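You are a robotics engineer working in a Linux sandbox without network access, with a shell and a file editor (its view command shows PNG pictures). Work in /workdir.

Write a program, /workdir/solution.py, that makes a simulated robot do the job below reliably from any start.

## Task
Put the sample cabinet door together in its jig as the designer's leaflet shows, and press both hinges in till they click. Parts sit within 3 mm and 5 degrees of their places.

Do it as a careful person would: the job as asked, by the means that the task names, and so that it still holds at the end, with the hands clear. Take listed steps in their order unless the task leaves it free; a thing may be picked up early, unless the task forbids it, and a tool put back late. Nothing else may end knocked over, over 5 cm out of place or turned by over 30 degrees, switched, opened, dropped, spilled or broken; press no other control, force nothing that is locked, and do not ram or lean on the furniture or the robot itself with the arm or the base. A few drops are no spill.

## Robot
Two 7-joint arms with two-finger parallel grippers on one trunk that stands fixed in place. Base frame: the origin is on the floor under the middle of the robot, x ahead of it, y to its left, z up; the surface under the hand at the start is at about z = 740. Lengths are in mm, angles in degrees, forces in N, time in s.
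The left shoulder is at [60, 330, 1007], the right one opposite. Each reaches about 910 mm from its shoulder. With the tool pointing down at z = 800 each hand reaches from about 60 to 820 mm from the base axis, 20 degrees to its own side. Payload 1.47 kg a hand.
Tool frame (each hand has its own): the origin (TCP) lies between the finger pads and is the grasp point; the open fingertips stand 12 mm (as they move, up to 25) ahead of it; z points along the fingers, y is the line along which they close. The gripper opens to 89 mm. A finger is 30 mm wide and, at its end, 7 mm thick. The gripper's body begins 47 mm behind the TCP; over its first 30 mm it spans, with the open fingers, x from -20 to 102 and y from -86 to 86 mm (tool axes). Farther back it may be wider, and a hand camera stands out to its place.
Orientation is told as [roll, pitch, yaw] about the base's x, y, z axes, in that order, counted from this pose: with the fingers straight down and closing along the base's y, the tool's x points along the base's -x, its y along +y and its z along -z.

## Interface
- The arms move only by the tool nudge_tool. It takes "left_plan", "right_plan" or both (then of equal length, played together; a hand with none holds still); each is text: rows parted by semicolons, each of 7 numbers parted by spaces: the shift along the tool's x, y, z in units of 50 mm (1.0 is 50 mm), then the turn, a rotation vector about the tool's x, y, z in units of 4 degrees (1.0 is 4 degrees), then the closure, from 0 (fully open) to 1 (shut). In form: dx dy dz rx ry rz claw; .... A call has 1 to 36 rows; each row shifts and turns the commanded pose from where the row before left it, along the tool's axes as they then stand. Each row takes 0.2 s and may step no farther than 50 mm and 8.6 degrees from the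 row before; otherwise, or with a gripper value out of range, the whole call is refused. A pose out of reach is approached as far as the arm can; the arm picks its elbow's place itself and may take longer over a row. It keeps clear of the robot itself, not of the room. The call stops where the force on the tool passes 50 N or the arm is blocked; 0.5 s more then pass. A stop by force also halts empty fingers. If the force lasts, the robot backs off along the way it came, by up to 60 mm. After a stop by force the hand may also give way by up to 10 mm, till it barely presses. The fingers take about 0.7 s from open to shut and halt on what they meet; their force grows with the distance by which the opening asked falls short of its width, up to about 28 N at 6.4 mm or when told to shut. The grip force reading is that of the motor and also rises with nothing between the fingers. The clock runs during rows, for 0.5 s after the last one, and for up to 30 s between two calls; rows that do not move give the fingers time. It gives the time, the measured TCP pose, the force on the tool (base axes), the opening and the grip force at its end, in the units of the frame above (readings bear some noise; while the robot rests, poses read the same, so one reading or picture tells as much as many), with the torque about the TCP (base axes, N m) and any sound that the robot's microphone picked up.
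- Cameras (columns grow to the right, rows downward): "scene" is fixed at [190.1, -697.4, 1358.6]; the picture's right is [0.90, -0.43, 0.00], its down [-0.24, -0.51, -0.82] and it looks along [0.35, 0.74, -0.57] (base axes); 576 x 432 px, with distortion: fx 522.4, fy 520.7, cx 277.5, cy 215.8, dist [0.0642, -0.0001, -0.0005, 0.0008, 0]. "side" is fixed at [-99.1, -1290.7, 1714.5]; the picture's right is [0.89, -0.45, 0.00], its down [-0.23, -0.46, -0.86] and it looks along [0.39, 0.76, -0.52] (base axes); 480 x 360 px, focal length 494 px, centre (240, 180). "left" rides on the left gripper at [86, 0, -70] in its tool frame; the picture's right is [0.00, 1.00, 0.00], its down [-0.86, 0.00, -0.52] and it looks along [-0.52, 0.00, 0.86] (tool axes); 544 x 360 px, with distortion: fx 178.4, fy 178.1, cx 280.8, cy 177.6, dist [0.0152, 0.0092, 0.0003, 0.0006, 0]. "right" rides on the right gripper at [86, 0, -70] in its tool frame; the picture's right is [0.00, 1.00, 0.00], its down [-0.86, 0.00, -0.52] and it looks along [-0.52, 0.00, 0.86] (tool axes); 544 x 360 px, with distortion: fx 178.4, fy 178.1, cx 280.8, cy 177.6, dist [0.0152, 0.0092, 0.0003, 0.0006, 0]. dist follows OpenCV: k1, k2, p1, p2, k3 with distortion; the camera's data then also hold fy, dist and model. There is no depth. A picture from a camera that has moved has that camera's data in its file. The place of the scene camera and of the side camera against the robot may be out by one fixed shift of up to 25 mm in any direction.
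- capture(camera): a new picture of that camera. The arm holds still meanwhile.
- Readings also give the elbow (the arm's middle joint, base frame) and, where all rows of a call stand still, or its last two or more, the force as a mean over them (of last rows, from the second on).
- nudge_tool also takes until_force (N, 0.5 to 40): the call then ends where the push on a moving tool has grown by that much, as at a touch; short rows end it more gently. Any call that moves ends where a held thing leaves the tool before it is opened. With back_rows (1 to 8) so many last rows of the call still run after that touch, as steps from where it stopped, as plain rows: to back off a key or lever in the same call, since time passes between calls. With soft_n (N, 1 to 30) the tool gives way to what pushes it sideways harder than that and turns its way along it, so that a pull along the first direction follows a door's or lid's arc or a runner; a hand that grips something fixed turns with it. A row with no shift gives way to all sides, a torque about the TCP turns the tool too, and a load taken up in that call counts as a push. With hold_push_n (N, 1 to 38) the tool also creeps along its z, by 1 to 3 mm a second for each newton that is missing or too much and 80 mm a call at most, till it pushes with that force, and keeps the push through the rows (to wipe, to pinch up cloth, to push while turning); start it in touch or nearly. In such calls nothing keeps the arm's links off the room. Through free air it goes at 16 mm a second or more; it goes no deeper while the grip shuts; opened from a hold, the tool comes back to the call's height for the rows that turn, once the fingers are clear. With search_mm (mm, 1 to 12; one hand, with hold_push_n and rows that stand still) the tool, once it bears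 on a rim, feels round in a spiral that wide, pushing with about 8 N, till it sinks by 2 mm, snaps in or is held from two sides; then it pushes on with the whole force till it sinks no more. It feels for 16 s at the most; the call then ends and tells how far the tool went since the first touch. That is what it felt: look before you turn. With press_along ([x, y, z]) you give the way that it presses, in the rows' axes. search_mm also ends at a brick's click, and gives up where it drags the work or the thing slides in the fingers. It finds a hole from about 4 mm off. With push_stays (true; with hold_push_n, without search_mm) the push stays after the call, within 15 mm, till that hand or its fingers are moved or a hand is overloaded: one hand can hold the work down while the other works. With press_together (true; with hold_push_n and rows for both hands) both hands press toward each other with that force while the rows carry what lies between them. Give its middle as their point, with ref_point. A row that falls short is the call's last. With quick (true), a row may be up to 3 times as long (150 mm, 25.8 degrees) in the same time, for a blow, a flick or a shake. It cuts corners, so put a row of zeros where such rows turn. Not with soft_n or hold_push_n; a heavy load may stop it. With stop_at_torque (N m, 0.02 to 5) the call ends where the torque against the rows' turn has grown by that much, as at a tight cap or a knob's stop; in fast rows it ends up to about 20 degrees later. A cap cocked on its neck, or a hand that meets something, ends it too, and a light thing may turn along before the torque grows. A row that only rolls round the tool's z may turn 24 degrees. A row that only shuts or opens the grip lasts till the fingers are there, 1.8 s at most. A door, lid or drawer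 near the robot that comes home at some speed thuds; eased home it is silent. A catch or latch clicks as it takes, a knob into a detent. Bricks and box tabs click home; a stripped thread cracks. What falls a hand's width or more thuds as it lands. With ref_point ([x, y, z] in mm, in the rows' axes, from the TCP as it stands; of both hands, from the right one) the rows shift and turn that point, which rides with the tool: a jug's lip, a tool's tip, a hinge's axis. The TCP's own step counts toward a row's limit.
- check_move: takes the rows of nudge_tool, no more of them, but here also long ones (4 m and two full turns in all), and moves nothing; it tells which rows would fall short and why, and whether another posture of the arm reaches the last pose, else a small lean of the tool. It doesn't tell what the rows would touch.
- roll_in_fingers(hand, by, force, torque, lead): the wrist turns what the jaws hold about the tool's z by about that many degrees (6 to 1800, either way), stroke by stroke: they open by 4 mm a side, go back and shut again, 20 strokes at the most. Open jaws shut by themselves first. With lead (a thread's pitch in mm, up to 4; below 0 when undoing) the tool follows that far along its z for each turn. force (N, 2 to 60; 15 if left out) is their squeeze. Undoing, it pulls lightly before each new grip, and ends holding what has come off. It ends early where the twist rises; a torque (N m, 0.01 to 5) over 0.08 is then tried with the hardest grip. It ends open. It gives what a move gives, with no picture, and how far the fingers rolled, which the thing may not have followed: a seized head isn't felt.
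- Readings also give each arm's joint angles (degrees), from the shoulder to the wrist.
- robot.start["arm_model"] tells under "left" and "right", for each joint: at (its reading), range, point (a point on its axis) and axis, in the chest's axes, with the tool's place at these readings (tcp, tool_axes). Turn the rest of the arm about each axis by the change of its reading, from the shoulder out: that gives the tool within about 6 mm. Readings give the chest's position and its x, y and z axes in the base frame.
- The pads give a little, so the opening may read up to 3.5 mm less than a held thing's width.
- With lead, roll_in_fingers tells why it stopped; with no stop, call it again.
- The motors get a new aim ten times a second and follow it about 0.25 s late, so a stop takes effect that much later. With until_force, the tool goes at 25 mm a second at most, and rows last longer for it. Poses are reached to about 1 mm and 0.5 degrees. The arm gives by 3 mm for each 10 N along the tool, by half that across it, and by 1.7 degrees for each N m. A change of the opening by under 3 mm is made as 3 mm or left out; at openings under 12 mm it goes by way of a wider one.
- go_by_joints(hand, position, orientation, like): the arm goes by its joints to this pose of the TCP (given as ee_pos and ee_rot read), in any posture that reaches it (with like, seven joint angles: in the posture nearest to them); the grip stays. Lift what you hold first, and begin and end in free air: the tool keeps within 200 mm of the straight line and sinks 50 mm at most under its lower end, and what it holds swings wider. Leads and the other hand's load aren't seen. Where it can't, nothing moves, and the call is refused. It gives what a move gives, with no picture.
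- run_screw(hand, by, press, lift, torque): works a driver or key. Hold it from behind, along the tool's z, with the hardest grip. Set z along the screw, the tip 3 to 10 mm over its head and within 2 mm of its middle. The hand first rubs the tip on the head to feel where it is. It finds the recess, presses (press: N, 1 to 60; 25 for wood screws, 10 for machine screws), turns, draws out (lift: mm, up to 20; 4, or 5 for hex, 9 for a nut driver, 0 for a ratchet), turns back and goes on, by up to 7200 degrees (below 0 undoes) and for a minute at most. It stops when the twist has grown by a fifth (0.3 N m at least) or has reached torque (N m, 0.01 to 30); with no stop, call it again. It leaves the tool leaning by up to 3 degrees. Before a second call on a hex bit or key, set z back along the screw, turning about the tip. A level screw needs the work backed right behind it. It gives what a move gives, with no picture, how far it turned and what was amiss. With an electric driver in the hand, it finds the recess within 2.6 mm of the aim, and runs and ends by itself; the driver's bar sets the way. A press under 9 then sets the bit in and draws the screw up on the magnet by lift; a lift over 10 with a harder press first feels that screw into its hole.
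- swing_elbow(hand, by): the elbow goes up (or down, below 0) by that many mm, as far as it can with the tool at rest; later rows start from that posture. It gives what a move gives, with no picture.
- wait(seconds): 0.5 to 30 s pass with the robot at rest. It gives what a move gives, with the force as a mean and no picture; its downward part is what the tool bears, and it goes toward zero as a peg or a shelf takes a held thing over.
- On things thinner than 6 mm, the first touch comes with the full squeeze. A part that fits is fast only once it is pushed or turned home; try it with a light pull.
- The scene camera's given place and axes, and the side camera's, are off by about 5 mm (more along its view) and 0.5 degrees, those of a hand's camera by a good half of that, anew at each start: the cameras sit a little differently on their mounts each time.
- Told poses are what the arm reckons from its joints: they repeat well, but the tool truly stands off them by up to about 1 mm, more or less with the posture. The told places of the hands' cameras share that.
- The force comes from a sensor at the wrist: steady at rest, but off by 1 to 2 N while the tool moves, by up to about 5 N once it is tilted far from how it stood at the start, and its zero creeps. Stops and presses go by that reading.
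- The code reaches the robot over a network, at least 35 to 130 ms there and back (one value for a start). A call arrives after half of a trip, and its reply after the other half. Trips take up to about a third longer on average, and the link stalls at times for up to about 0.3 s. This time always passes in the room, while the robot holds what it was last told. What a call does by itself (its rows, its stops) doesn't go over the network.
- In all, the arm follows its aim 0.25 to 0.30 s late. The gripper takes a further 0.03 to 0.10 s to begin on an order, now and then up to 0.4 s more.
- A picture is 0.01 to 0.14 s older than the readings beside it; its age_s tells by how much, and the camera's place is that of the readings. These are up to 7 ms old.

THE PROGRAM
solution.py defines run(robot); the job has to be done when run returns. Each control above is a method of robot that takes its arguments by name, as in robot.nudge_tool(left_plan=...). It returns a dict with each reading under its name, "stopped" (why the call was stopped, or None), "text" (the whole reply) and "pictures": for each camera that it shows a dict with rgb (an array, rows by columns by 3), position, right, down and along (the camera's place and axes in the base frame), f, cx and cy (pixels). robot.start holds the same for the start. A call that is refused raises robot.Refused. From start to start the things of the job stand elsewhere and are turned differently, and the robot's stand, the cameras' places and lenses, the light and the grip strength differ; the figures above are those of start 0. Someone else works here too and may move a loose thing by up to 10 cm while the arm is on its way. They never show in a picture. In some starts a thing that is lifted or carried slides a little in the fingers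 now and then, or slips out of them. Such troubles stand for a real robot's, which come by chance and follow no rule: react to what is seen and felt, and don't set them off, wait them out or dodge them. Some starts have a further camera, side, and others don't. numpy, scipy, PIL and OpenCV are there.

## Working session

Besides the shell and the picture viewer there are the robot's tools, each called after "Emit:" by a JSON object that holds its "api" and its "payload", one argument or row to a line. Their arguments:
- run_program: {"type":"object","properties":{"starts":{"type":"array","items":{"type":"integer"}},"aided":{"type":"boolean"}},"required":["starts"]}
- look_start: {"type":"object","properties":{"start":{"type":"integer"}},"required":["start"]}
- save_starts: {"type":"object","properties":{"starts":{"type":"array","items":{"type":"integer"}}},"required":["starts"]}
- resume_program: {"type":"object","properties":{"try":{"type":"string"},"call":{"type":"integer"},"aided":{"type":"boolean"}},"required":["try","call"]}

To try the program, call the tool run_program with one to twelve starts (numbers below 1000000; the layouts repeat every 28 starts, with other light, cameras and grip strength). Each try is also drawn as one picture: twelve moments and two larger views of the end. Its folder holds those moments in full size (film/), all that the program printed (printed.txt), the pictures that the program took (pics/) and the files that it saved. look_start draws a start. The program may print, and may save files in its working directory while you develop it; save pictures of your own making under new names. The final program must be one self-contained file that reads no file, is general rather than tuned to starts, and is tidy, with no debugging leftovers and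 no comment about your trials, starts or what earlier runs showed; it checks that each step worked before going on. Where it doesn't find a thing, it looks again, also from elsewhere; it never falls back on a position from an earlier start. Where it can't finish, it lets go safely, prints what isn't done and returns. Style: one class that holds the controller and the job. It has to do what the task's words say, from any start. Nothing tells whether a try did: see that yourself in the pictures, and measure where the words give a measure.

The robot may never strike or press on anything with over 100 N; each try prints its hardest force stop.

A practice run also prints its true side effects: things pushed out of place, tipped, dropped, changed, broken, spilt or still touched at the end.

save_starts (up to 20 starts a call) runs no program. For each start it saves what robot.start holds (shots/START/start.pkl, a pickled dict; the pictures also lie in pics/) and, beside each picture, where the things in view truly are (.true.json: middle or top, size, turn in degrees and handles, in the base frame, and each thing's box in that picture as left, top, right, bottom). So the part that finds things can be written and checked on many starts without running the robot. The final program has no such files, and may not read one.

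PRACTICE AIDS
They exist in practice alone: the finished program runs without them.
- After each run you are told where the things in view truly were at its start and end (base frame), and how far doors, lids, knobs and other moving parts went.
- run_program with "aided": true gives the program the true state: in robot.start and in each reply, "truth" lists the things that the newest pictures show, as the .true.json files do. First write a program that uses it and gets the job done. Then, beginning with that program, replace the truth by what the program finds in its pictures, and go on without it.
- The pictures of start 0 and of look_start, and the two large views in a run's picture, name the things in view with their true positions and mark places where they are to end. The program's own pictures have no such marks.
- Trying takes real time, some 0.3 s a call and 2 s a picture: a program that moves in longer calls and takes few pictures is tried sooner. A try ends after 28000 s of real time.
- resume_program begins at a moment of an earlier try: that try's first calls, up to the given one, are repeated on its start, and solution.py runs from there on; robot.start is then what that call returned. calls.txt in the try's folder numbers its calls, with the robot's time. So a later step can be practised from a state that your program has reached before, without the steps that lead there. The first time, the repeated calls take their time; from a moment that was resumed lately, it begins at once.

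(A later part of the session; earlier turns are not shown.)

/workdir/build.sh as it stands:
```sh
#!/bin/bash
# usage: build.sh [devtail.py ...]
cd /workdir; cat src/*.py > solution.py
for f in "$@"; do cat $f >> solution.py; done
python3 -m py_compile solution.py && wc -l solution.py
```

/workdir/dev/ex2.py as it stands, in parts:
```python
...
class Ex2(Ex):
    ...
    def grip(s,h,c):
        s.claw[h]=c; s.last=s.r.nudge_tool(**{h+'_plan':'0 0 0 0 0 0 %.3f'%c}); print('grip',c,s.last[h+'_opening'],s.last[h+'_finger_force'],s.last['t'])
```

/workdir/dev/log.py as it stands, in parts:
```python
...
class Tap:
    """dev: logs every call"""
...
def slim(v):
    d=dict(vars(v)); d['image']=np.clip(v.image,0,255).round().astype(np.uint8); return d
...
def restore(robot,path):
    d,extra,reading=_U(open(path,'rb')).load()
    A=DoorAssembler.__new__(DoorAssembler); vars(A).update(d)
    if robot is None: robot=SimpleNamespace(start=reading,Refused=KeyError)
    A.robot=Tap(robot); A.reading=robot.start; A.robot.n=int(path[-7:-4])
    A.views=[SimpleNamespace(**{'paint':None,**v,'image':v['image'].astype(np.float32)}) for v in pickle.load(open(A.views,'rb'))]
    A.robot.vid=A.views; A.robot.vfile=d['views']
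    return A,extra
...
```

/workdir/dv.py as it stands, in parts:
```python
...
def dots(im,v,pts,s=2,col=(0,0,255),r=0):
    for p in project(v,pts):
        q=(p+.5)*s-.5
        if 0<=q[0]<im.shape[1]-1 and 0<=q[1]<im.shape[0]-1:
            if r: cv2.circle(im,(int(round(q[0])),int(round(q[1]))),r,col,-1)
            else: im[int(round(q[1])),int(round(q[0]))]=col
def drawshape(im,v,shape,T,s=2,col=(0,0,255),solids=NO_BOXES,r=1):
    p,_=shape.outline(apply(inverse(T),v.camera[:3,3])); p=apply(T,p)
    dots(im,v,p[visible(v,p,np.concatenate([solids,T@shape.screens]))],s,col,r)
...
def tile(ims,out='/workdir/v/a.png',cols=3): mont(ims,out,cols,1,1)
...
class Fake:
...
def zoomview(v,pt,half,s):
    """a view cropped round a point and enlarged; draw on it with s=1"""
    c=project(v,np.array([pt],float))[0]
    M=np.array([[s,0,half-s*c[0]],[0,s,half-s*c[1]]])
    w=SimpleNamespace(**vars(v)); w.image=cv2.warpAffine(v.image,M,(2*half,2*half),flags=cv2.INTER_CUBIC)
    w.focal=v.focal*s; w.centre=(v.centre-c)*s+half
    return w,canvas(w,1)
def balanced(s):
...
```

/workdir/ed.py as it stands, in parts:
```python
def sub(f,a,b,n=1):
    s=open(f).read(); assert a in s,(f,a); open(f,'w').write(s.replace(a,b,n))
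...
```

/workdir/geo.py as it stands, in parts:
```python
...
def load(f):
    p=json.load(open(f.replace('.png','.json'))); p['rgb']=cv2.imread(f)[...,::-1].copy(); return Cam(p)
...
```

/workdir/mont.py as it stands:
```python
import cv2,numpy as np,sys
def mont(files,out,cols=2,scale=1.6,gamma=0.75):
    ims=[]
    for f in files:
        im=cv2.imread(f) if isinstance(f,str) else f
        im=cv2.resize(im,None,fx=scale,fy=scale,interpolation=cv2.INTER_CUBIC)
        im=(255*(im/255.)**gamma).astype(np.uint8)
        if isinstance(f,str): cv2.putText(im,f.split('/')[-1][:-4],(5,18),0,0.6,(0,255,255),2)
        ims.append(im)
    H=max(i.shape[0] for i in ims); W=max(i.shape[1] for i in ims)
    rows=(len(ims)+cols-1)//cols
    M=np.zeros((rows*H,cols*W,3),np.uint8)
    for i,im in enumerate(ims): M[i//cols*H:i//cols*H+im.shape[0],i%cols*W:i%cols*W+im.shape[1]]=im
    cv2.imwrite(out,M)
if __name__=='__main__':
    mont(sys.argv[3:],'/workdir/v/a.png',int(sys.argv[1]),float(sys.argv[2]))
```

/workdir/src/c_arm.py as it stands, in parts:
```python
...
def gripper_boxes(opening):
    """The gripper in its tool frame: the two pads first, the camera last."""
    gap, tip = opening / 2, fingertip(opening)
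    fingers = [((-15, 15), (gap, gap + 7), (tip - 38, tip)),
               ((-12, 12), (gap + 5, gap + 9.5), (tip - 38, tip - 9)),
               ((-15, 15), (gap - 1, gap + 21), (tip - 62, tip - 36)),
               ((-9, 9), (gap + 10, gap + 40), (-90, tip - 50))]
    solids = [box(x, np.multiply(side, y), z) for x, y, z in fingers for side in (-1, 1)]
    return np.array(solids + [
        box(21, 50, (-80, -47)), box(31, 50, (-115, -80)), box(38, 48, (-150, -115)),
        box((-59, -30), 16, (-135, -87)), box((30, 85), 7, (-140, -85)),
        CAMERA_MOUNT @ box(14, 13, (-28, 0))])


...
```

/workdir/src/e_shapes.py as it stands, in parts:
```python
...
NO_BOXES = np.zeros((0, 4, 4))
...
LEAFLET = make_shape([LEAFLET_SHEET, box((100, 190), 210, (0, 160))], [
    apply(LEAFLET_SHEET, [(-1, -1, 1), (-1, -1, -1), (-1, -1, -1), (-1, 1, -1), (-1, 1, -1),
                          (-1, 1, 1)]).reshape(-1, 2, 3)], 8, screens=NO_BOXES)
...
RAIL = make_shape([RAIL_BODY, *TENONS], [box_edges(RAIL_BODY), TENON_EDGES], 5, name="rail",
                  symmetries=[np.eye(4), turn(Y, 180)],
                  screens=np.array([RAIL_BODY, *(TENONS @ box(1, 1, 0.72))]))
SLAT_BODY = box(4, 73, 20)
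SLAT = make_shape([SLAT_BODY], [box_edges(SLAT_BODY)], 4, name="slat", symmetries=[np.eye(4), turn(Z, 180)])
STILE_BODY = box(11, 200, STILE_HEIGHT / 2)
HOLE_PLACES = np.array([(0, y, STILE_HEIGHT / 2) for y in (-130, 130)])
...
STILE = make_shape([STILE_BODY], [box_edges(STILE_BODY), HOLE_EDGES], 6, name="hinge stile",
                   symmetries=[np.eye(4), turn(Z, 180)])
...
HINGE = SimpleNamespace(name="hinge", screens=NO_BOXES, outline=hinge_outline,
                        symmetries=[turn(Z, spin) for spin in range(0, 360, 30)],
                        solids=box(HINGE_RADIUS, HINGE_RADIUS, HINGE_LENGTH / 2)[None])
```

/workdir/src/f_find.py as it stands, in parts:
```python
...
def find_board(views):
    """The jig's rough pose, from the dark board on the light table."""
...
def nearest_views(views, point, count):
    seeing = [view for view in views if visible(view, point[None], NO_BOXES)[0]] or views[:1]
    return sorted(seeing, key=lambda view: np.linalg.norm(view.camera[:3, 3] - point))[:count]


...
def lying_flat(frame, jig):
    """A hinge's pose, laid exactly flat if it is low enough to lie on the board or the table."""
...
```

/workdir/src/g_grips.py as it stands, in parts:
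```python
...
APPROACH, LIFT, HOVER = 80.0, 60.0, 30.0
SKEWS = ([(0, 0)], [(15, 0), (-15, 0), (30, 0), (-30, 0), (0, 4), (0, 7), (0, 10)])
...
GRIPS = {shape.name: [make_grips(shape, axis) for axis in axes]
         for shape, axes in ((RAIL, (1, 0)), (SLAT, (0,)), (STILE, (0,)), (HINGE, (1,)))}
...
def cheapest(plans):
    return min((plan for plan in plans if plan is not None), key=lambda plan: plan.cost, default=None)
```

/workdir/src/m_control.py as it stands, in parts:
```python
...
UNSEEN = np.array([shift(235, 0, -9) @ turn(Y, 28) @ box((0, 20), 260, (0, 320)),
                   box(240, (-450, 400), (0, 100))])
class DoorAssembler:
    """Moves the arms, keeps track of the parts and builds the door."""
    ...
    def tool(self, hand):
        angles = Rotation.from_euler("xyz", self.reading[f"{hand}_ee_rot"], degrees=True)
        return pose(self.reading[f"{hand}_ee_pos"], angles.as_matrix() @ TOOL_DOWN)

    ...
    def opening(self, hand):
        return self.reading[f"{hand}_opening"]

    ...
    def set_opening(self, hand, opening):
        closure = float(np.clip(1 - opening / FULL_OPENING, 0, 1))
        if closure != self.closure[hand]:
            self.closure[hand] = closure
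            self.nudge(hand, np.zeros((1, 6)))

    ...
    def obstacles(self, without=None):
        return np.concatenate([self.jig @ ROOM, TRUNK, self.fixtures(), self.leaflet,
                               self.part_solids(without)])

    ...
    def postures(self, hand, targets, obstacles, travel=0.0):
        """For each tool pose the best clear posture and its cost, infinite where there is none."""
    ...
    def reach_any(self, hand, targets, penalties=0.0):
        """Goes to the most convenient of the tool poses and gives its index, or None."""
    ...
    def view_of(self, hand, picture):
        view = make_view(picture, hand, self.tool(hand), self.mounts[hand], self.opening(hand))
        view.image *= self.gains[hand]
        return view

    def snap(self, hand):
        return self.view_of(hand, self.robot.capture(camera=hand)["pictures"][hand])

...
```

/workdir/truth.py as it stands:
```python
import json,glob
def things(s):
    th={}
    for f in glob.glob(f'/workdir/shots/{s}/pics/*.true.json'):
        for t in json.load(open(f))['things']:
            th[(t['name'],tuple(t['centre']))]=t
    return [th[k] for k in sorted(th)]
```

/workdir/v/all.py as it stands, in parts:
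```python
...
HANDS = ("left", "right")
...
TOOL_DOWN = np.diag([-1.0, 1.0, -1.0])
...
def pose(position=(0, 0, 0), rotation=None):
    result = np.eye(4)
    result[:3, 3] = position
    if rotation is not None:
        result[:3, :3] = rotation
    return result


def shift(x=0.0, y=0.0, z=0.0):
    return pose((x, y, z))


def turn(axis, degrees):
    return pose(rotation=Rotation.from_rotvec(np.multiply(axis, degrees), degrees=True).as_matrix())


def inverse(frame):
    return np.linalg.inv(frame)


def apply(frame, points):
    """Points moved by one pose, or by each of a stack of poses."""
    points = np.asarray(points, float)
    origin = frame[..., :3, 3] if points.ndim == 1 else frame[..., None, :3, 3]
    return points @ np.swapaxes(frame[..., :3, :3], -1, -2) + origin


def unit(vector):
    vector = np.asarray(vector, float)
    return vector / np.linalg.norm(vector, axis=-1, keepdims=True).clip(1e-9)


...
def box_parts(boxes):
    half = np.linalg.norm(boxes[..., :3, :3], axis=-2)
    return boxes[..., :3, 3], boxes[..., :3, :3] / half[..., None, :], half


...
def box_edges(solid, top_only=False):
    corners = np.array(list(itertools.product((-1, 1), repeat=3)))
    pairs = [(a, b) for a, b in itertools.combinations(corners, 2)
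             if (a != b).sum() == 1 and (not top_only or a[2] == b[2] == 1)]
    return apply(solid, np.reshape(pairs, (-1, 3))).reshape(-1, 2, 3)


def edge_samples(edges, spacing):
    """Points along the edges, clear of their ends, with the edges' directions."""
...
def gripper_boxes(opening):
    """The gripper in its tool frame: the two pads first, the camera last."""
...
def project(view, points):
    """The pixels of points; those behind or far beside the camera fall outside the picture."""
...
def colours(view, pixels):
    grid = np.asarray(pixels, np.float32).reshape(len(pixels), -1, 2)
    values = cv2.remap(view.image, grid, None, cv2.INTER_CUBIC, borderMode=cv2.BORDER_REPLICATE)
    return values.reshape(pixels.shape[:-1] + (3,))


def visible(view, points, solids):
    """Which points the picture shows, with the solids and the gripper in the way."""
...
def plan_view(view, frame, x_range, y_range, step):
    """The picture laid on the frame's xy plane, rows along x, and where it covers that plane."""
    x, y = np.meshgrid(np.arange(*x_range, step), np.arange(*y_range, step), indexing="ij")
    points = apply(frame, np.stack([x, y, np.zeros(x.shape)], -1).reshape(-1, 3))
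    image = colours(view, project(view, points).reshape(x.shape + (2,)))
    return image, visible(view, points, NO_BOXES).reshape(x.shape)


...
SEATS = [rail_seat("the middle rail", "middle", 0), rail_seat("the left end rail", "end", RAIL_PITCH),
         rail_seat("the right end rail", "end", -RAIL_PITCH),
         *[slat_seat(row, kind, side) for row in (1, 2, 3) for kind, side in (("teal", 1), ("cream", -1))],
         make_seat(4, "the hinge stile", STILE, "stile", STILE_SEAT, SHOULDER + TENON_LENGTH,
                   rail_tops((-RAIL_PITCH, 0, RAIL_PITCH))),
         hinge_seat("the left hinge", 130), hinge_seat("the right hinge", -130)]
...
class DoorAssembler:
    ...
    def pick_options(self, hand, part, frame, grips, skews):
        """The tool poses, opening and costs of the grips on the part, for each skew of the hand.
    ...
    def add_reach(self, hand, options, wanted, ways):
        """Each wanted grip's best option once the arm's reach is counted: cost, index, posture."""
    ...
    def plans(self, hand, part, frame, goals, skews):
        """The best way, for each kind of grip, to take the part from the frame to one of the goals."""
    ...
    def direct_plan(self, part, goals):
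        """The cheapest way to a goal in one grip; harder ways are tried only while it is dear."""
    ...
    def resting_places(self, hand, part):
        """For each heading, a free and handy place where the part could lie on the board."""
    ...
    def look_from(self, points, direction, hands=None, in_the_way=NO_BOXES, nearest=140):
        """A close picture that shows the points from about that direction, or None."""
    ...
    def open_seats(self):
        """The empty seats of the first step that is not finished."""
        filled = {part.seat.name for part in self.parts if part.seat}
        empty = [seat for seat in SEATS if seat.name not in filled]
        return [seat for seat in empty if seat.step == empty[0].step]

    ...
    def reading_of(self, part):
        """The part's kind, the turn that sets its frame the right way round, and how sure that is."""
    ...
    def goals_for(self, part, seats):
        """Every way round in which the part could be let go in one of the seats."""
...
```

View /workdir/runs/020_start0/film.png

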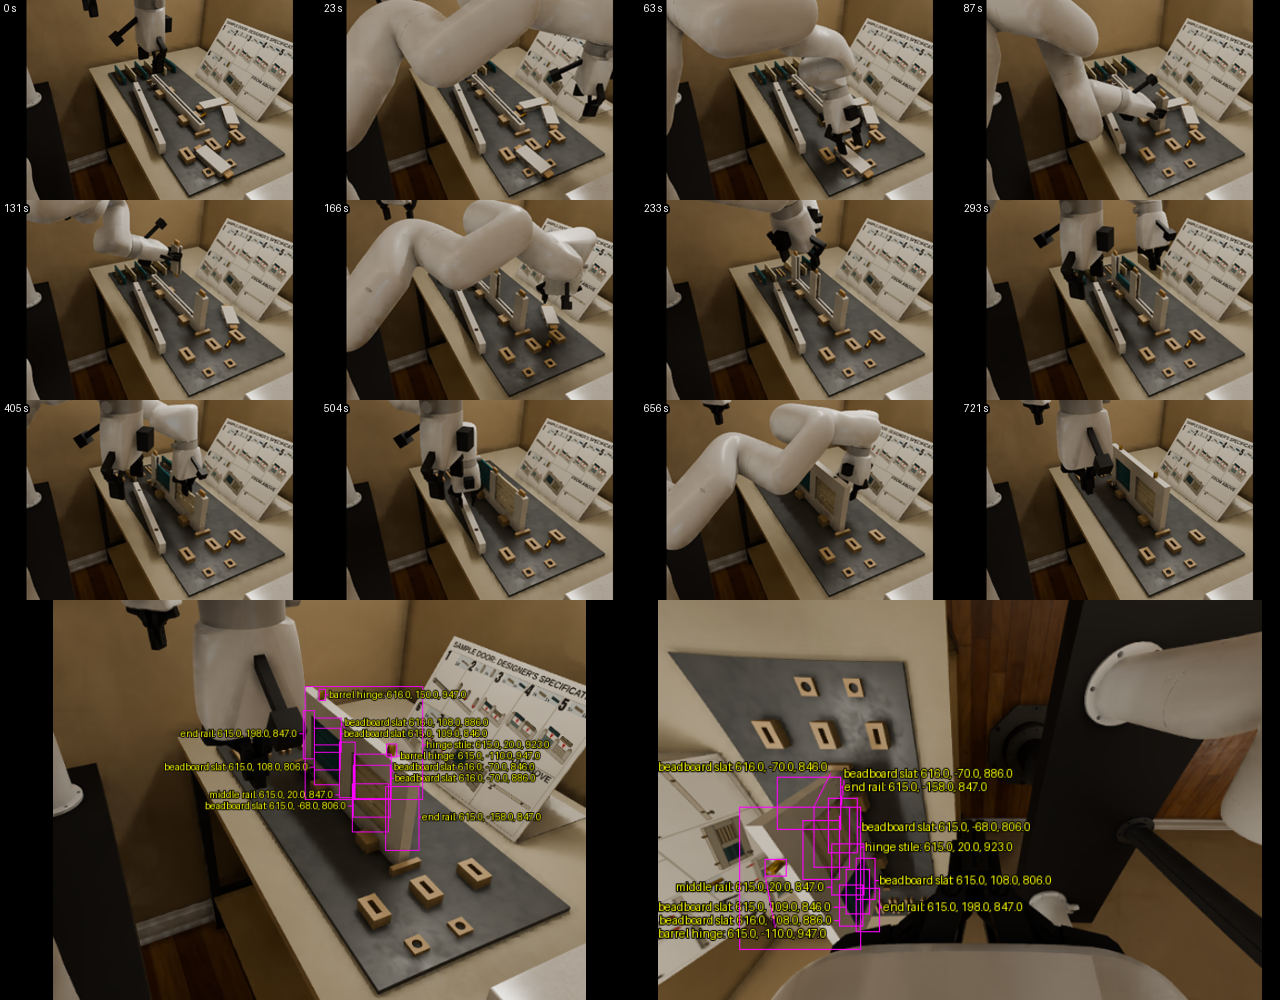

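```bash
cd /workdir && grep -E '^#(31[01234]|32[0-6]) ' runs/020_start1/trace.txt | cut -c1-330 | head -8; echo; grep -E '^#(31[89]|32[0-6]) ' runs/020_start4/trace.txt | cut -c1-400; ls runs/020_start4/film runs/020_start4/ck*; cat > t4.py <<'E'
exec(open('dv.py').read())
A,_=restore(None,'runs/020_start4/ck359.pkl')
p=[p for p in A.parts if p.shape is SLAT and not p.seat][0]
print(inverse(A.jig)@p.pose)
V=nearest_views(A.views,p.pose[:3,3],6)
ims=[]
for v in V:
    w,im=zoomview(v,p.pose[:3,3],200,2); drawshape(im,w,SLAT,p.pose,1); ims.append(im)
tile(ims)
E
python3 t4.py
```

```text
#310 t464/464 go_by left  p[540.5, 30.6, 869.6] F[0.4, 0.1, 0.1] M[-0.01, 0.06, 0.01] o34.0 [ 33  24  -2 102   1  54 121] dq 2
#311 capture left
#312 t466/466 nudge left {'until_force': 6} p[540.7, 31.3, 858.7] F[-0.2, 0.0, 1.5] M[0.0, -0.09, 0.0] o34.0 stopped in row 6 (left hand): the force on the tool changed by as much as was asked; the commanded pose now lies on the row's line, as far along as the tool got
#313 t468/467 nudge left  p[517.0, 32.2, 880.8] F[0.0, 0.0, 0.2] M[0.0, -0.02, 0.01] o34.0
#314 t469/468 nudge left  p[517.2, 32.2, 881.0] F[0.0, 0.0, 0.2] M[-0.01, -0.01, 0.01] o88.7
#320 t479/474 go_by left  p[626.6, 199.4, 913.3] F[0.3, 0.3, 0.2] M[-0.04, 0.05, 0.02] o88.7 [ 18  24  -6  94   2  62 -98] dq 1
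#321 capture left
#322 t482/477 go_by left  p[595.6, 287.0, 951.4] F[0.4, 0.1, 0.2] M[0.0, 0.05, 0.01] o88.7 [  5  14   0 102   0  64 -15] dq 1

#318 t492/498 nudge left {'until_force': 6} p[385.0, 328.9, 829.7] F[-0.1, 0.4, 0.7] M[-0.06, -0.03, 0.01] o19.9
#319 capture left
#320 t494/500 nudge left {'until_force': 6} p[384.8, 329.1, 789.4] F[-0.3, 0.4, 0.5] M[-0.07, -0.05, 0.01] o19.9
#321 t496/501 nudge left  p[384.7, 329.2, 789.5] F[-0.4, 0.2, 0.6] M[-0.04, -0.06, 0.01] o8.0
#322 t499/504 nudge left {'until_force': 12} p[385.6, 328.6, 850.3] F[-0.2, 0.4, -0.1] M[-0.08, -0.04, 0.01] o8.0
#323 t502/508 go_by left  p[411.3, 280.6, 990.9] F[-0.4, 0.6, -0.3] M[-0.08, -0.07, 0.05] o8.0 [  9  -7  -2 119   2  87   8] dq 3
#324 t503/509 go_by left  p[426.2, 265.1, 991.3] F[-0.6, 0.1, -0.2] M[-0.02, -0.08, 0.03] o0.0 [  9  -6  -1 118   4  84  17] dq 98 heard: thud stopped (left hand): the held thing left the tool; the commanded pose is now the measured one
#325 t504/510 nudge left  p[426.1, 265.4, 991.3] F[-0.5, 0.6, 0.1] M[-0.08, -0.09, 0.04] o19.9
#326 t506/511 nudge left  p[439.9, 266.5, 1037.4] F[-0.6, 0.5, -0.4] M[-0.06, -0.07, 0.04] o19.9
runs/020_start4/ck027.pkl
runs/020_start4/ck057.pkl
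runs/020_start4/ck102.pkl
runs/020_start4/ck135.pkl
runs/020_start4/ck200.pkl
runs/020_start4/ck229.pkl
runs/020_start4/ck257.pkl
runs/020_start4/ck285.pkl
runs/020_start4/ck313.pkl
runs/020_start4/ck359.pkl
runs/020_start4/ck388.pkl
runs/020_start4/ck420.pkl

runs/020_start4/film:
00_0s.png
01_24s.png
02_74s.png
03_98s.png
04_124s.png
05_173s.png
06_215s.png
07_303s.png
08_379s.png
09_472s.png
10_658s.png
11_694s.png
[[   0.13   -0.99   -0.01 -112.14]
 [  -0.99   -0.13    0.06  248.9 ]
 [  -0.06    0.     -1.     19.89]
 [   0.      0.      0.      1.  ]]
```

View /workdir/v/a.png

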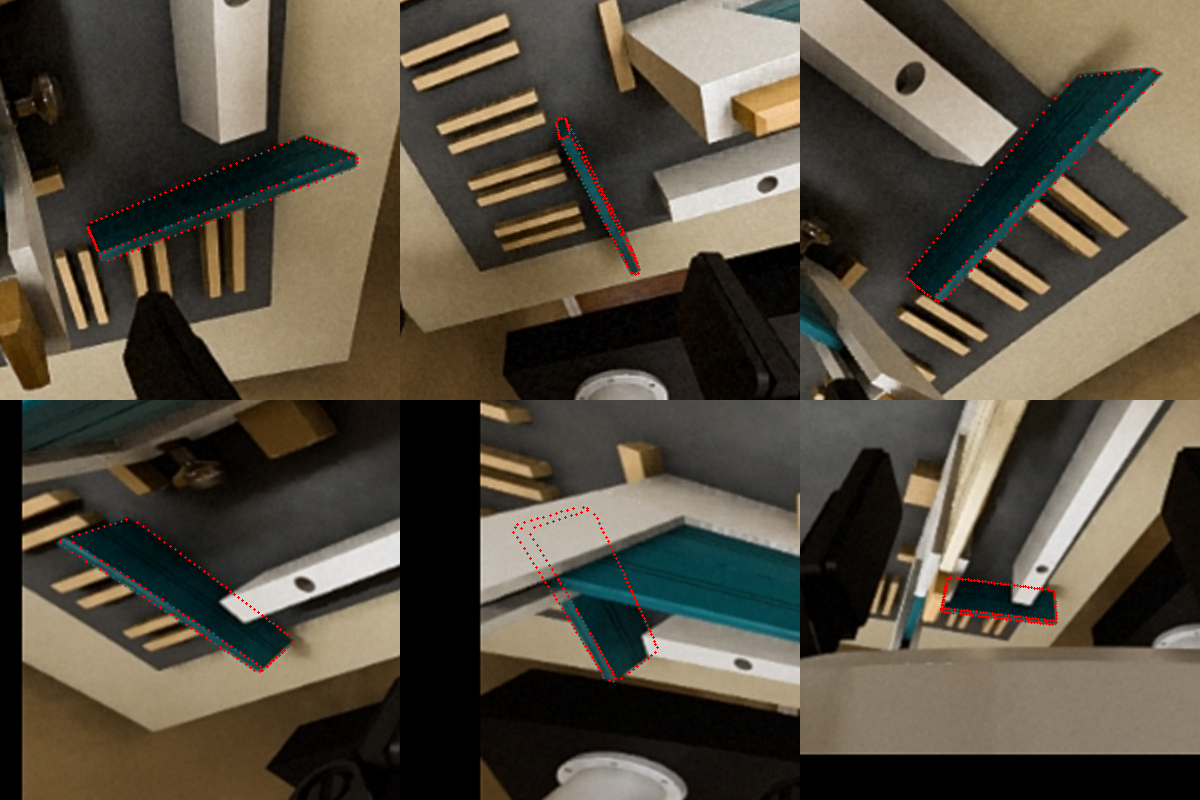

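```bash
cd /workdir && cat > dev/ex7.py <<'E'
def run(robot):
    A=DoorAssembler(Tap(robot))
    V=[A.view_of(h,A.reading["pictures"][h]) for h in HANDS]
    A.jig=find_board(V); A.leaflet=A.jig@UNSEEN
    out=[]
    A.reach_any('left',[shift(430,120,960)@turn(Z,y)@pose(rotation=TOOL_DOWN) for y in (90,)])
    T=A.tool('left')
    pts=apply(T,[(0,y,z) for y in (-80,80) for z in (-110,20)])
    for d in (-Y+0.25*Z,-Y-0.7*X+0.3*Z):
        v=A.look_from(pts,d,['right'],nearest=200)
        if v is None: continue
        for o in (88.8,57,34,20,0):
            A.set_opening('left',o); A.reading=A.robot.wait(seconds=1); v=A.snap('right'); out.append((slim(v),A.tool('left'),A.opening('left')))
    pickle.dump(out,open('grip.pkl','wb'))
E
./build.sh dev/log.py dev/ex7.py
```

```text
2050 solution.py
```

Emit:
{"api": "run_program", "payload": {
  "starts": [0],
  "aided": true
}}

```text
start 0: the program ran to its end; ended at 40 s after 36 calls; force stops 0; side effects: none; picture: runs/021_start0/film.png
truly, at the start (base frame, mm): end rail middle [760.0, -153.0, 760.0], turned 153.0 degrees; middle rail middle [749.0, -63.0, 760.0], turned 85.0 degrees; end rail middle [570.0, -304.0, 760.0], turned -171.0 degrees; beadboard slat middle [485.0, 330.0, 769.0], turned -90.0 degrees; beadboard slat middle [593.0, 330.0, 769.0], turned -90.0 degrees; beadboard slat middle [755.0, 330.0, 769.0], turned -90.0 degrees; beadboard slat middle [539.0, 330.0, 769.0], turned -90.0 degrees; beadboard slat middle [647.0, 330.0, 769.0], turned -90.0 degrees; beadboard slat middle [701.0, 330.0, 769.0], turned -90.0 degrees; hinge stile middle [480.0, -7.0, 771.0], turned -99.0 degrees; barrel hinge middle [677.0, -102.0, 756.0], turned -145.0 degrees; barrel hinge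 middle [662.0, -266.0, 756.0], turned 55.0 degrees; knob stile middle [600.0, 20.0, 771.0], turned -90.0 degrees; door kit board middle [625.0, 20.0, 756.0], turned -90.0 degrees
truly, at the end (base frame, mm): end rail middle [760.0, -153.0, 760.0], turned 153.0 degrees; middle rail middle [749.0, -63.0, 760.0], turned 85.0 degrees; end rail middle [570.0, -304.0, 760.0], turned -171.0 degrees; beadboard slat middle [485.0, 330.0, 769.0], turned -90.0 degrees; beadboard slat middle [593.0, 330.0, 769.0], turned -90.0 degrees; beadboard slat middle [755.0, 330.0, 769.0], turned -90.0 degrees; beadboard slat middle [539.0, 330.0, 769.0], turned -90.0 degrees; beadboard slat middle [647.0, 330.0, 769.0], turned -90.0 degrees; beadboard slat middle [701.0, 330.0, 769.0], turned -90.0 degrees; hinge stile middle [480.0, -7.0, 771.0], turned -99.0 degrees; barrel hinge middle [677.0, -102.0, 756.0], turned -145.0 degrees; barrel hinge middle [662.0, -266.0, 756.0], turned 55.0 degrees; knob stile middle [600.0, 20.0, 771.0], turned -90.0 degrees; door kit board middle [625.0, 20.0, 756.0], turned -90.0 degrees
```

```bash
cd /workdir && cat > t4.py <<'E'
exec(open('dv.py').read())
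out=pickle.load(open('runs/021_start0/grip.pkl','rb'))
ims=[]
for d,T,o in [out[i] for i in (0,1,2,3,4,7)]:
    v=SimpleNamespace(**d); v.image=(255*(v.image/255.)**0.55).astype(np.float32)
    w,im=zoomview(v,apply(T,(0,0,-50)),230,2.6)
    B=T@gripper_boxes(o)[:-2]
    p,_=edge_samples(np.concatenate([box_edges(b) for b in B]),2.5); dots(im,w,p,1,(0,0,255))
    cv2.putText(im,'%.0f'%o,(5,20),0,.6,(0,255,255),2); ims.append(im); print(apply(inverse(T),v.camera[:3,3]))
tile(ims)
E
python3 t4.py
```

```text
[ 221.42   91.42 -145.48]
[ 221.42   91.42 -145.58]
[ 221.42   91.42 -145.48]
[ 221.42   91.42 -145.48]
[ 221.42   91.32 -145.58]
[ 134.82  165.79 -136.5 ]
```

View /workdir/v/a.png

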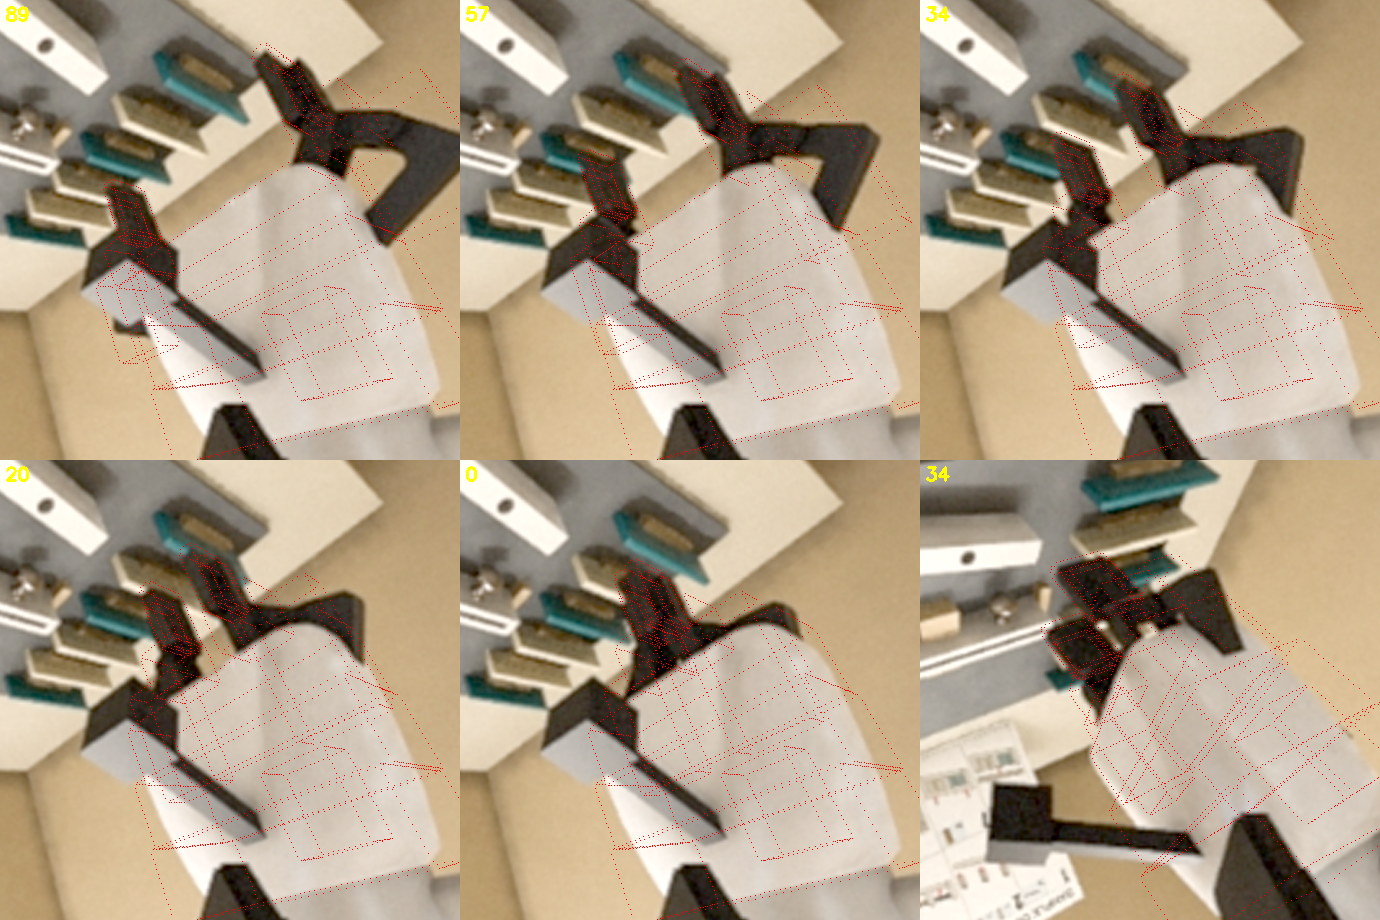

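```bash
cd /workdir && cat > t4.py <<'E'
exec(open('dv.py').read())
out=pickle.load(open('runs/021_start0/grip.pkl','rb'))
ims=[]
for d,T,o in [out[i] for i in (0,1,2,3,4,2)]:
    v=SimpleNamespace(**d); v.image=(255*(v.image/255.)**0.5).astype(np.float32)
    s=3; ys=np.arange(-10,130,1/s); zs=np.arange(-120,35,1/s)
    yy,zz=np.meshgrid(ys,zs); P=apply(T,np.stack([0*yy,yy,zz],-1).reshape(-1,3))
    im=np.clip(colours(v,project(v,P).reshape(yy.shape+(2,)))[...,::-1],0,255).astype(np.uint8).copy()
    for y in range(0,130,10): cv2.line(im,((y+10)*s,0),((y+10)*s,999),(255,200,0) if y%50 else (255,0,0),1)
    for z in range(-120,35,10): cv2.line(im,(0,(z+120)*s),(999,(z+120)*s),(255,200,0) if z%50 else (255,0,0),1)
    for B in gripper_boxes(o)[:-2]:
        c,_,h=box_parts(B); cv2.rectangle(im,(int((c[1]-h[1]+10)*s),int((c[2]-h[2]+120)*s)),(int((c[1]+h[1]+10)*s),int((c[2]+h[2]+120)*s)),(0,0,255),1)
    cv2.putText(im,'%.0f'%o,(5,20),0,.6,(0,255,255),2); ims.append(im)
tile(ims)
E
python3 t4.py
```

```text
(no output)
```

View /workdir/v/a.png

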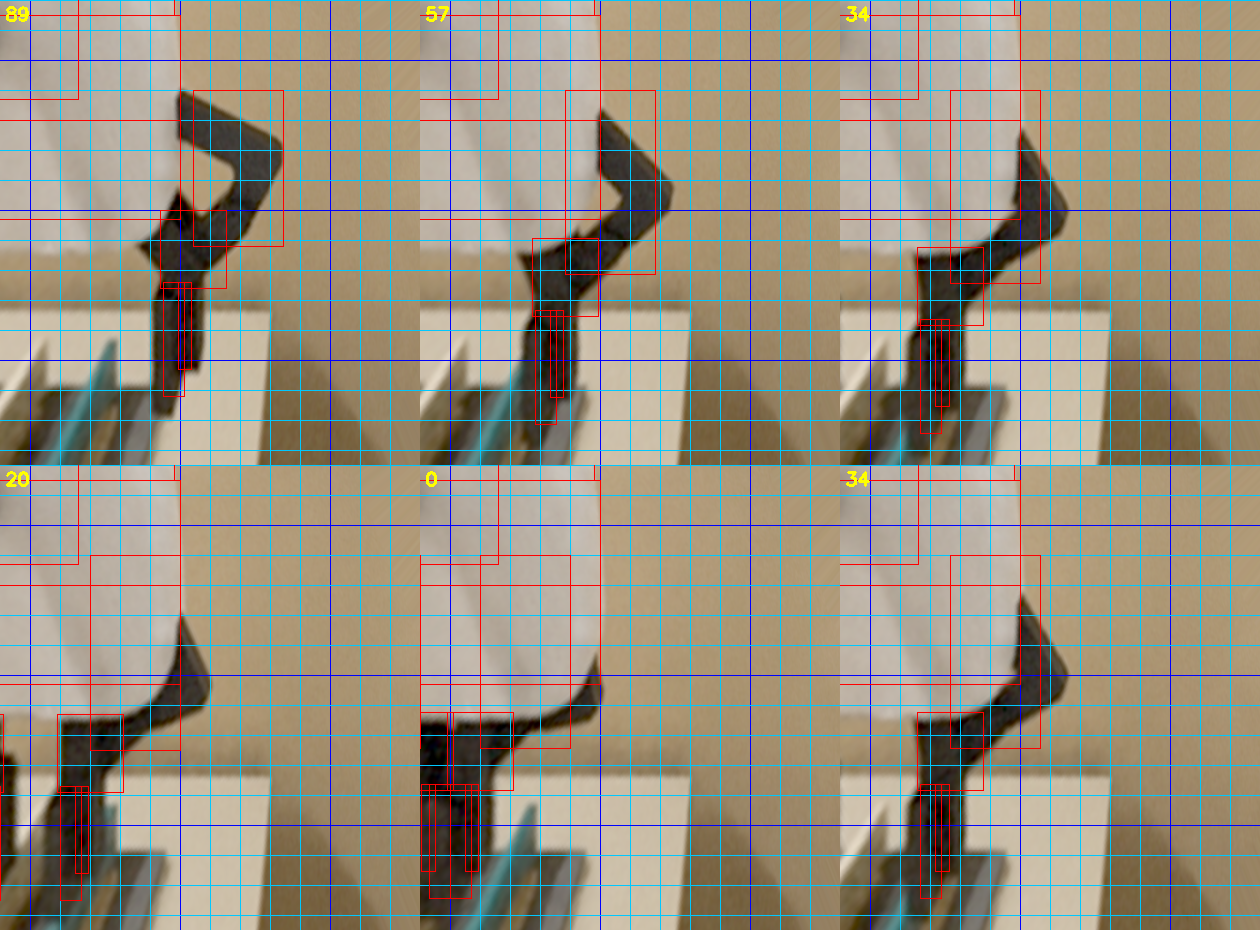

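```bash
cd /workdir && cat ed.py t1.py && python3 - <<'E'
from ed import *
sub('src/c_arm.py','''               ((-9, 9), (gap + 10, gap + 40), (-90, tip - 50))]''','''               ((-9, 9), (gap + 10, gap + 32), (tip - 70, tip - 52)),
               ((-9, 9), (40, 52 + 0.77 * gap), (-90, tip - 63))]''')
sub('src/e_shapes.py','''name="slat", symmetries=[np.eye(4), turn(Z, 180)])''','''name="slat",
                  symmetries=[np.eye(4)] + [turn(axis, 180) for axis in (X, Y, Z)])''')
E
cat > t3.py <<'E'
import time; t0=time.time()
exec(open('dv.py').read())
import sys,copy
SH={'rail':RAIL,'slat':SLAT,'hinge':HINGE,'hinge stile':STILE}
def setup(s):
    A=DoorAssembler(Fake(s)); A.jig=J=balanced(s)[1]; L,P=pickle.load(open(f'v/parts{s}.pkl','rb')); A.leaflet=L@LEAFLET.solids
    A.note=lambda *a,**k:None
    A.views=[]
    A.parts=[SimpleNamespace(shape=SH[n],pose=lying_flat(r,J) if n=='hinge' else r,hand=None,name=t,seat=None,pressed=False,signs=np.zeros(2),views=[],ready=False) for n,r,t in P]
    A.reading=dict(A.reading)
    for h in HANDS:
        sg=A.arms[h].sign; T=shift(300,-300*sg,1080)@turn(Z,-90*sg)@pose(rotation=TOOL_DOWN)
        q,c=A.postures(h,[T],A.obstacles()); A.reading[h+'_joint angles']=q[0]; A.reading[h+'_ee_pos']=T[:3,3]; A.reading[h+'_ee_rot']=[0,0,-90*sg]
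    return A
def pickcost(A,part):
    out=[]
    for skews in SKEWS:
        best=np.inf
        for hand in HANDS:
            for grips in GRIPS[part.shape.name]:
                picks=A.pick_options(hand,part,part.pose,grips,skews)
                wanted=np.isfinite([p.costs for p in picks]).any(0)
                c=A.add_reach(hand,picks,wanted,(lambda t:t@shift(z=-APPROACH),lambda t:shift(z=LIFT)@t))[0]+grips.costs
                best=min(best,c.min())
        out.append(best)
        if best<6: break
    return min(out)
def ghost(A,seats): return [SimpleNamespace(shape=q.shape,pose=A.jig@q.frame,hand=None,seat=q) for q in seats]
if __name__=='__main__':
  for s in map(int,sys.argv[1:]):
    A=setup(s); R=[]; P=A.parts
    for p in P:
        if p.shape is SLAT: continue
        A.parts=P; now=pickcost(A,p)
        A.parts=[q for q in P if q is p or q.shape is not RAIL]; bare=pickcost(A,p)
        step=min(q.step for q in SEATS if q.shape is p.shape)
        A.parts=ghost(A,[q for q in SEATS if q.step<max(step,1)])+[q for q in P if q is p or min(z.step for z in SEATS if z.shape is q.shape)>=max(step,1)]
        later=pickcost(A,p)
        if max(now,later)>7: R.append('%s%s %.0f/%.0f/%.0f'%(p.shape.name[-5:],apply(inverse(A.jig),p.pose[:3,3]).round().astype(int),now,bare,later))
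    print(s,len(P),*R,sep=' | ',flush=True)
E
(python3 t3.py $(seq 0 13) > v/o1.txt &  python3 t3.py $(seq 14 27) > v/o2.txt; wait); cat v/o1.txt v/o2.txt
```

```text
def sub(f,a,b,n=1):
    s=open(f).read(); assert a in s,(f,a); open(f,'w').write(s.replace(a,b,n))
def between(f,a,b,new):
    s=open(f).read(); i=s.index(a); j=s.index(b,i) if b else len(s); open(f,'w').write(s[:i]+new+s[j:])
exec(open('dv.py').read())
import sys
for s in map(int,sys.argv[1:]):
    V,J,C=balanced(s); t0=time.time()
    L=find_leaflet(V,J); print(s,end='')
    so=np.concatenate([J@np.concatenate([JIG.solids,RACKS,ROOM[:2]]),L@LEAFLET.solids]); P=[]
    for shape,n,name,exp in ((STILE,1,'hinge stile',()),(SLAT,6,'slat',J@RACK_PLACES),(RAIL,3,'rail',()),(HINGE,2,'barrel',())):
        R=find_parts(V,shape,n,J,so,exp); T=[t for t in things(s) if name in t['name']]
        so=np.concatenate([so]+[r@shape.solids for r in R])
        if len(R)<n: print(' MISSING',name,end='')
        P+=[(shape,r,min(T,key=lambda t:np.linalg.norm(r[:3,3]-t['centre']))) for r in R]
    pickle.dump((L,[(p[0].name,p[1],p[2]['name']) for p in P]),open(f'v/parts{s}.pkl','wb'))
    for shape,r,t in P:
        o=so[np.linalg.norm(so[:,:3,3]-r[:3,3],axis=1)>0.01]; d=np.linalg.norm(r[:3,3]-t['centre'])
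        if shape is RAIL: print(' |',t['name'][0],sum(groove_signs(v,r,o) for v in V).round(1),end='')
        if shape is HINGE: print(' | H %.2f/%.1f'%(likelihood(views_for(HINGE,V),shape,r,o),d),'%.2f'%r[2,2],sum(screw_signs(v,r,o) for v in V).round(1),end='')
        elif d>2.2: print(' | FAR',t['name'],d.round(1),end='')
    print()
0 | 12
1 | 11
2 | 11 | rail[  31 -156   43] 3/3/17
3 | 12 | rail[ -56 -270   11] 19/19/19
4 | 12 | hinge[-108 -402   -2] inf/inf/inf
5 | 12
6 | 12 | hinge[  77 -402   -2] inf/inf/inf
7 | 12 | hinge[ -18 -307    7] inf/inf/inf
8 | 12 | rail[   3 -235   23] 5/5/inf
9 | 12 | rail[ 134 -130   11] 13/2/2 | hinge[  68 -281    7] inf/inf/inf
10 | 12 | rail[  67 -188   20] inf/4/5 | hinge[  91 -200    7] inf/1/1
11 | 12
12 | 12 | rail[-158 -137   12] inf/inf/inf
13 | 12
14 | 12 | rail[  50 -243   12] 14/14/15
15 | 12
16 | 12
17 | 11 | hinge[ -76 -306    7] inf/2/2
18 | 12 | rail[  56 -241   11] 4/4/14 | hinge[ -40 -284    7] inf/inf/inf
19 | 12 | hinge[ 80 -50   7] 3/3/inf
20 | 12
21 | 12 | hinge[-60 -99   7] inf/inf/inf | hinge[ 173 -105    7] 6/6/14
22 | 12 | rail[  76 -141   23] 26/26/26
23 | 12
24 | 12
25 | 12 | hinge[  -1 -380    7] inf/inf/inf
26 | 12
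27 | 12 | rail[  63 -176   12] 3/3/inf
```

```bash
cd /workdir && cat > t4.py <<'E'
exec(open('dv.py').read())
from t3 import setup
ims=[]
for s,(x,y) in {3:(-56,-270),4:(-108,-402),6:(77,-402),7:(-18,-307),9:(68,-281),12:(-158,-137),14:(50,-243),18:(-40,-284),19:(80,-50),21:(-60,-99),22:(76,-141),25:(-1,-380)}.items():
    V,J,C=balanced(s); pt=apply(J,(x,y,7))
    c=[v for v in V if visible(v,pt[None],NO_BOXES)[0]]
    v=max(c,key=lambda v:unit(v.camera[:3,3]-pt)[2]-np.linalg.norm(v.camera[:3,3]-pt)/1500)
    im,_=plan_view(v,J@shift(x,y,10),(-110,110),(-110,110),0.66)
    im=np.clip(im[::-1,::-1,::-1]*1.15,0,255).astype(np.uint8).copy(); cv2.putText(im,'%d kx%.0f ky%.0f'%(s,J[0,3],J[1,3]),(5,20),0,.6,(0,255,255),2); ims.append(im)
tile(ims,cols=4)
E
python3 t4.py
cat > t5.py <<'E'
exec(open('dv.py').read())
A,_=restore(None,'runs/020_start5/ck098.pkl')
p=[p for p in A.parts if p.shape is RAIL and not p.seat][0]
print(inverse(A.jig)@p.pose,p.signs,A.reading_of(p))
goals=A.goals_for(p,A.open_seats())
for hand in HANDS:
  for grips in GRIPS['rail']:
    picks=A.pick_options(hand,p,p.pose,grips,SKEWS[0]); wanted=np.isfinite([q.costs for q in picks]).any(0)
    c=A.add_reach(hand,picks,wanted,(lambda t:t@shift(z=-APPROACH),lambda t:shift(z=LIFT)@t))[0]+grips.costs
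    print(hand,grips.width,wanted.sum(),np.isfinite(c).sum(),c.min())
  for f in A.resting_places(hand,p):
    o=cheapest(A.plans(hand,p,f,goals,SKEWS[0])); print(hand,apply(inverse(A.jig),f[:3,3]),o and (o.cost,o.detail))
print(A.direct_plan(p,goals))
E
python3 t5.py
```

```text
Traceback (most recent call last):
  File "/workdir/t5.py", line 3, in <module>
    p=[p for p in A.parts if p.shape is RAIL and not p.seat][0]
      ~~~~~~~~~~~~~~~~~~~~~~~~~~~~~~~~~~~~~~~~~~~~~~~~~~~~~~^^^
IndexError: list index out of range
```

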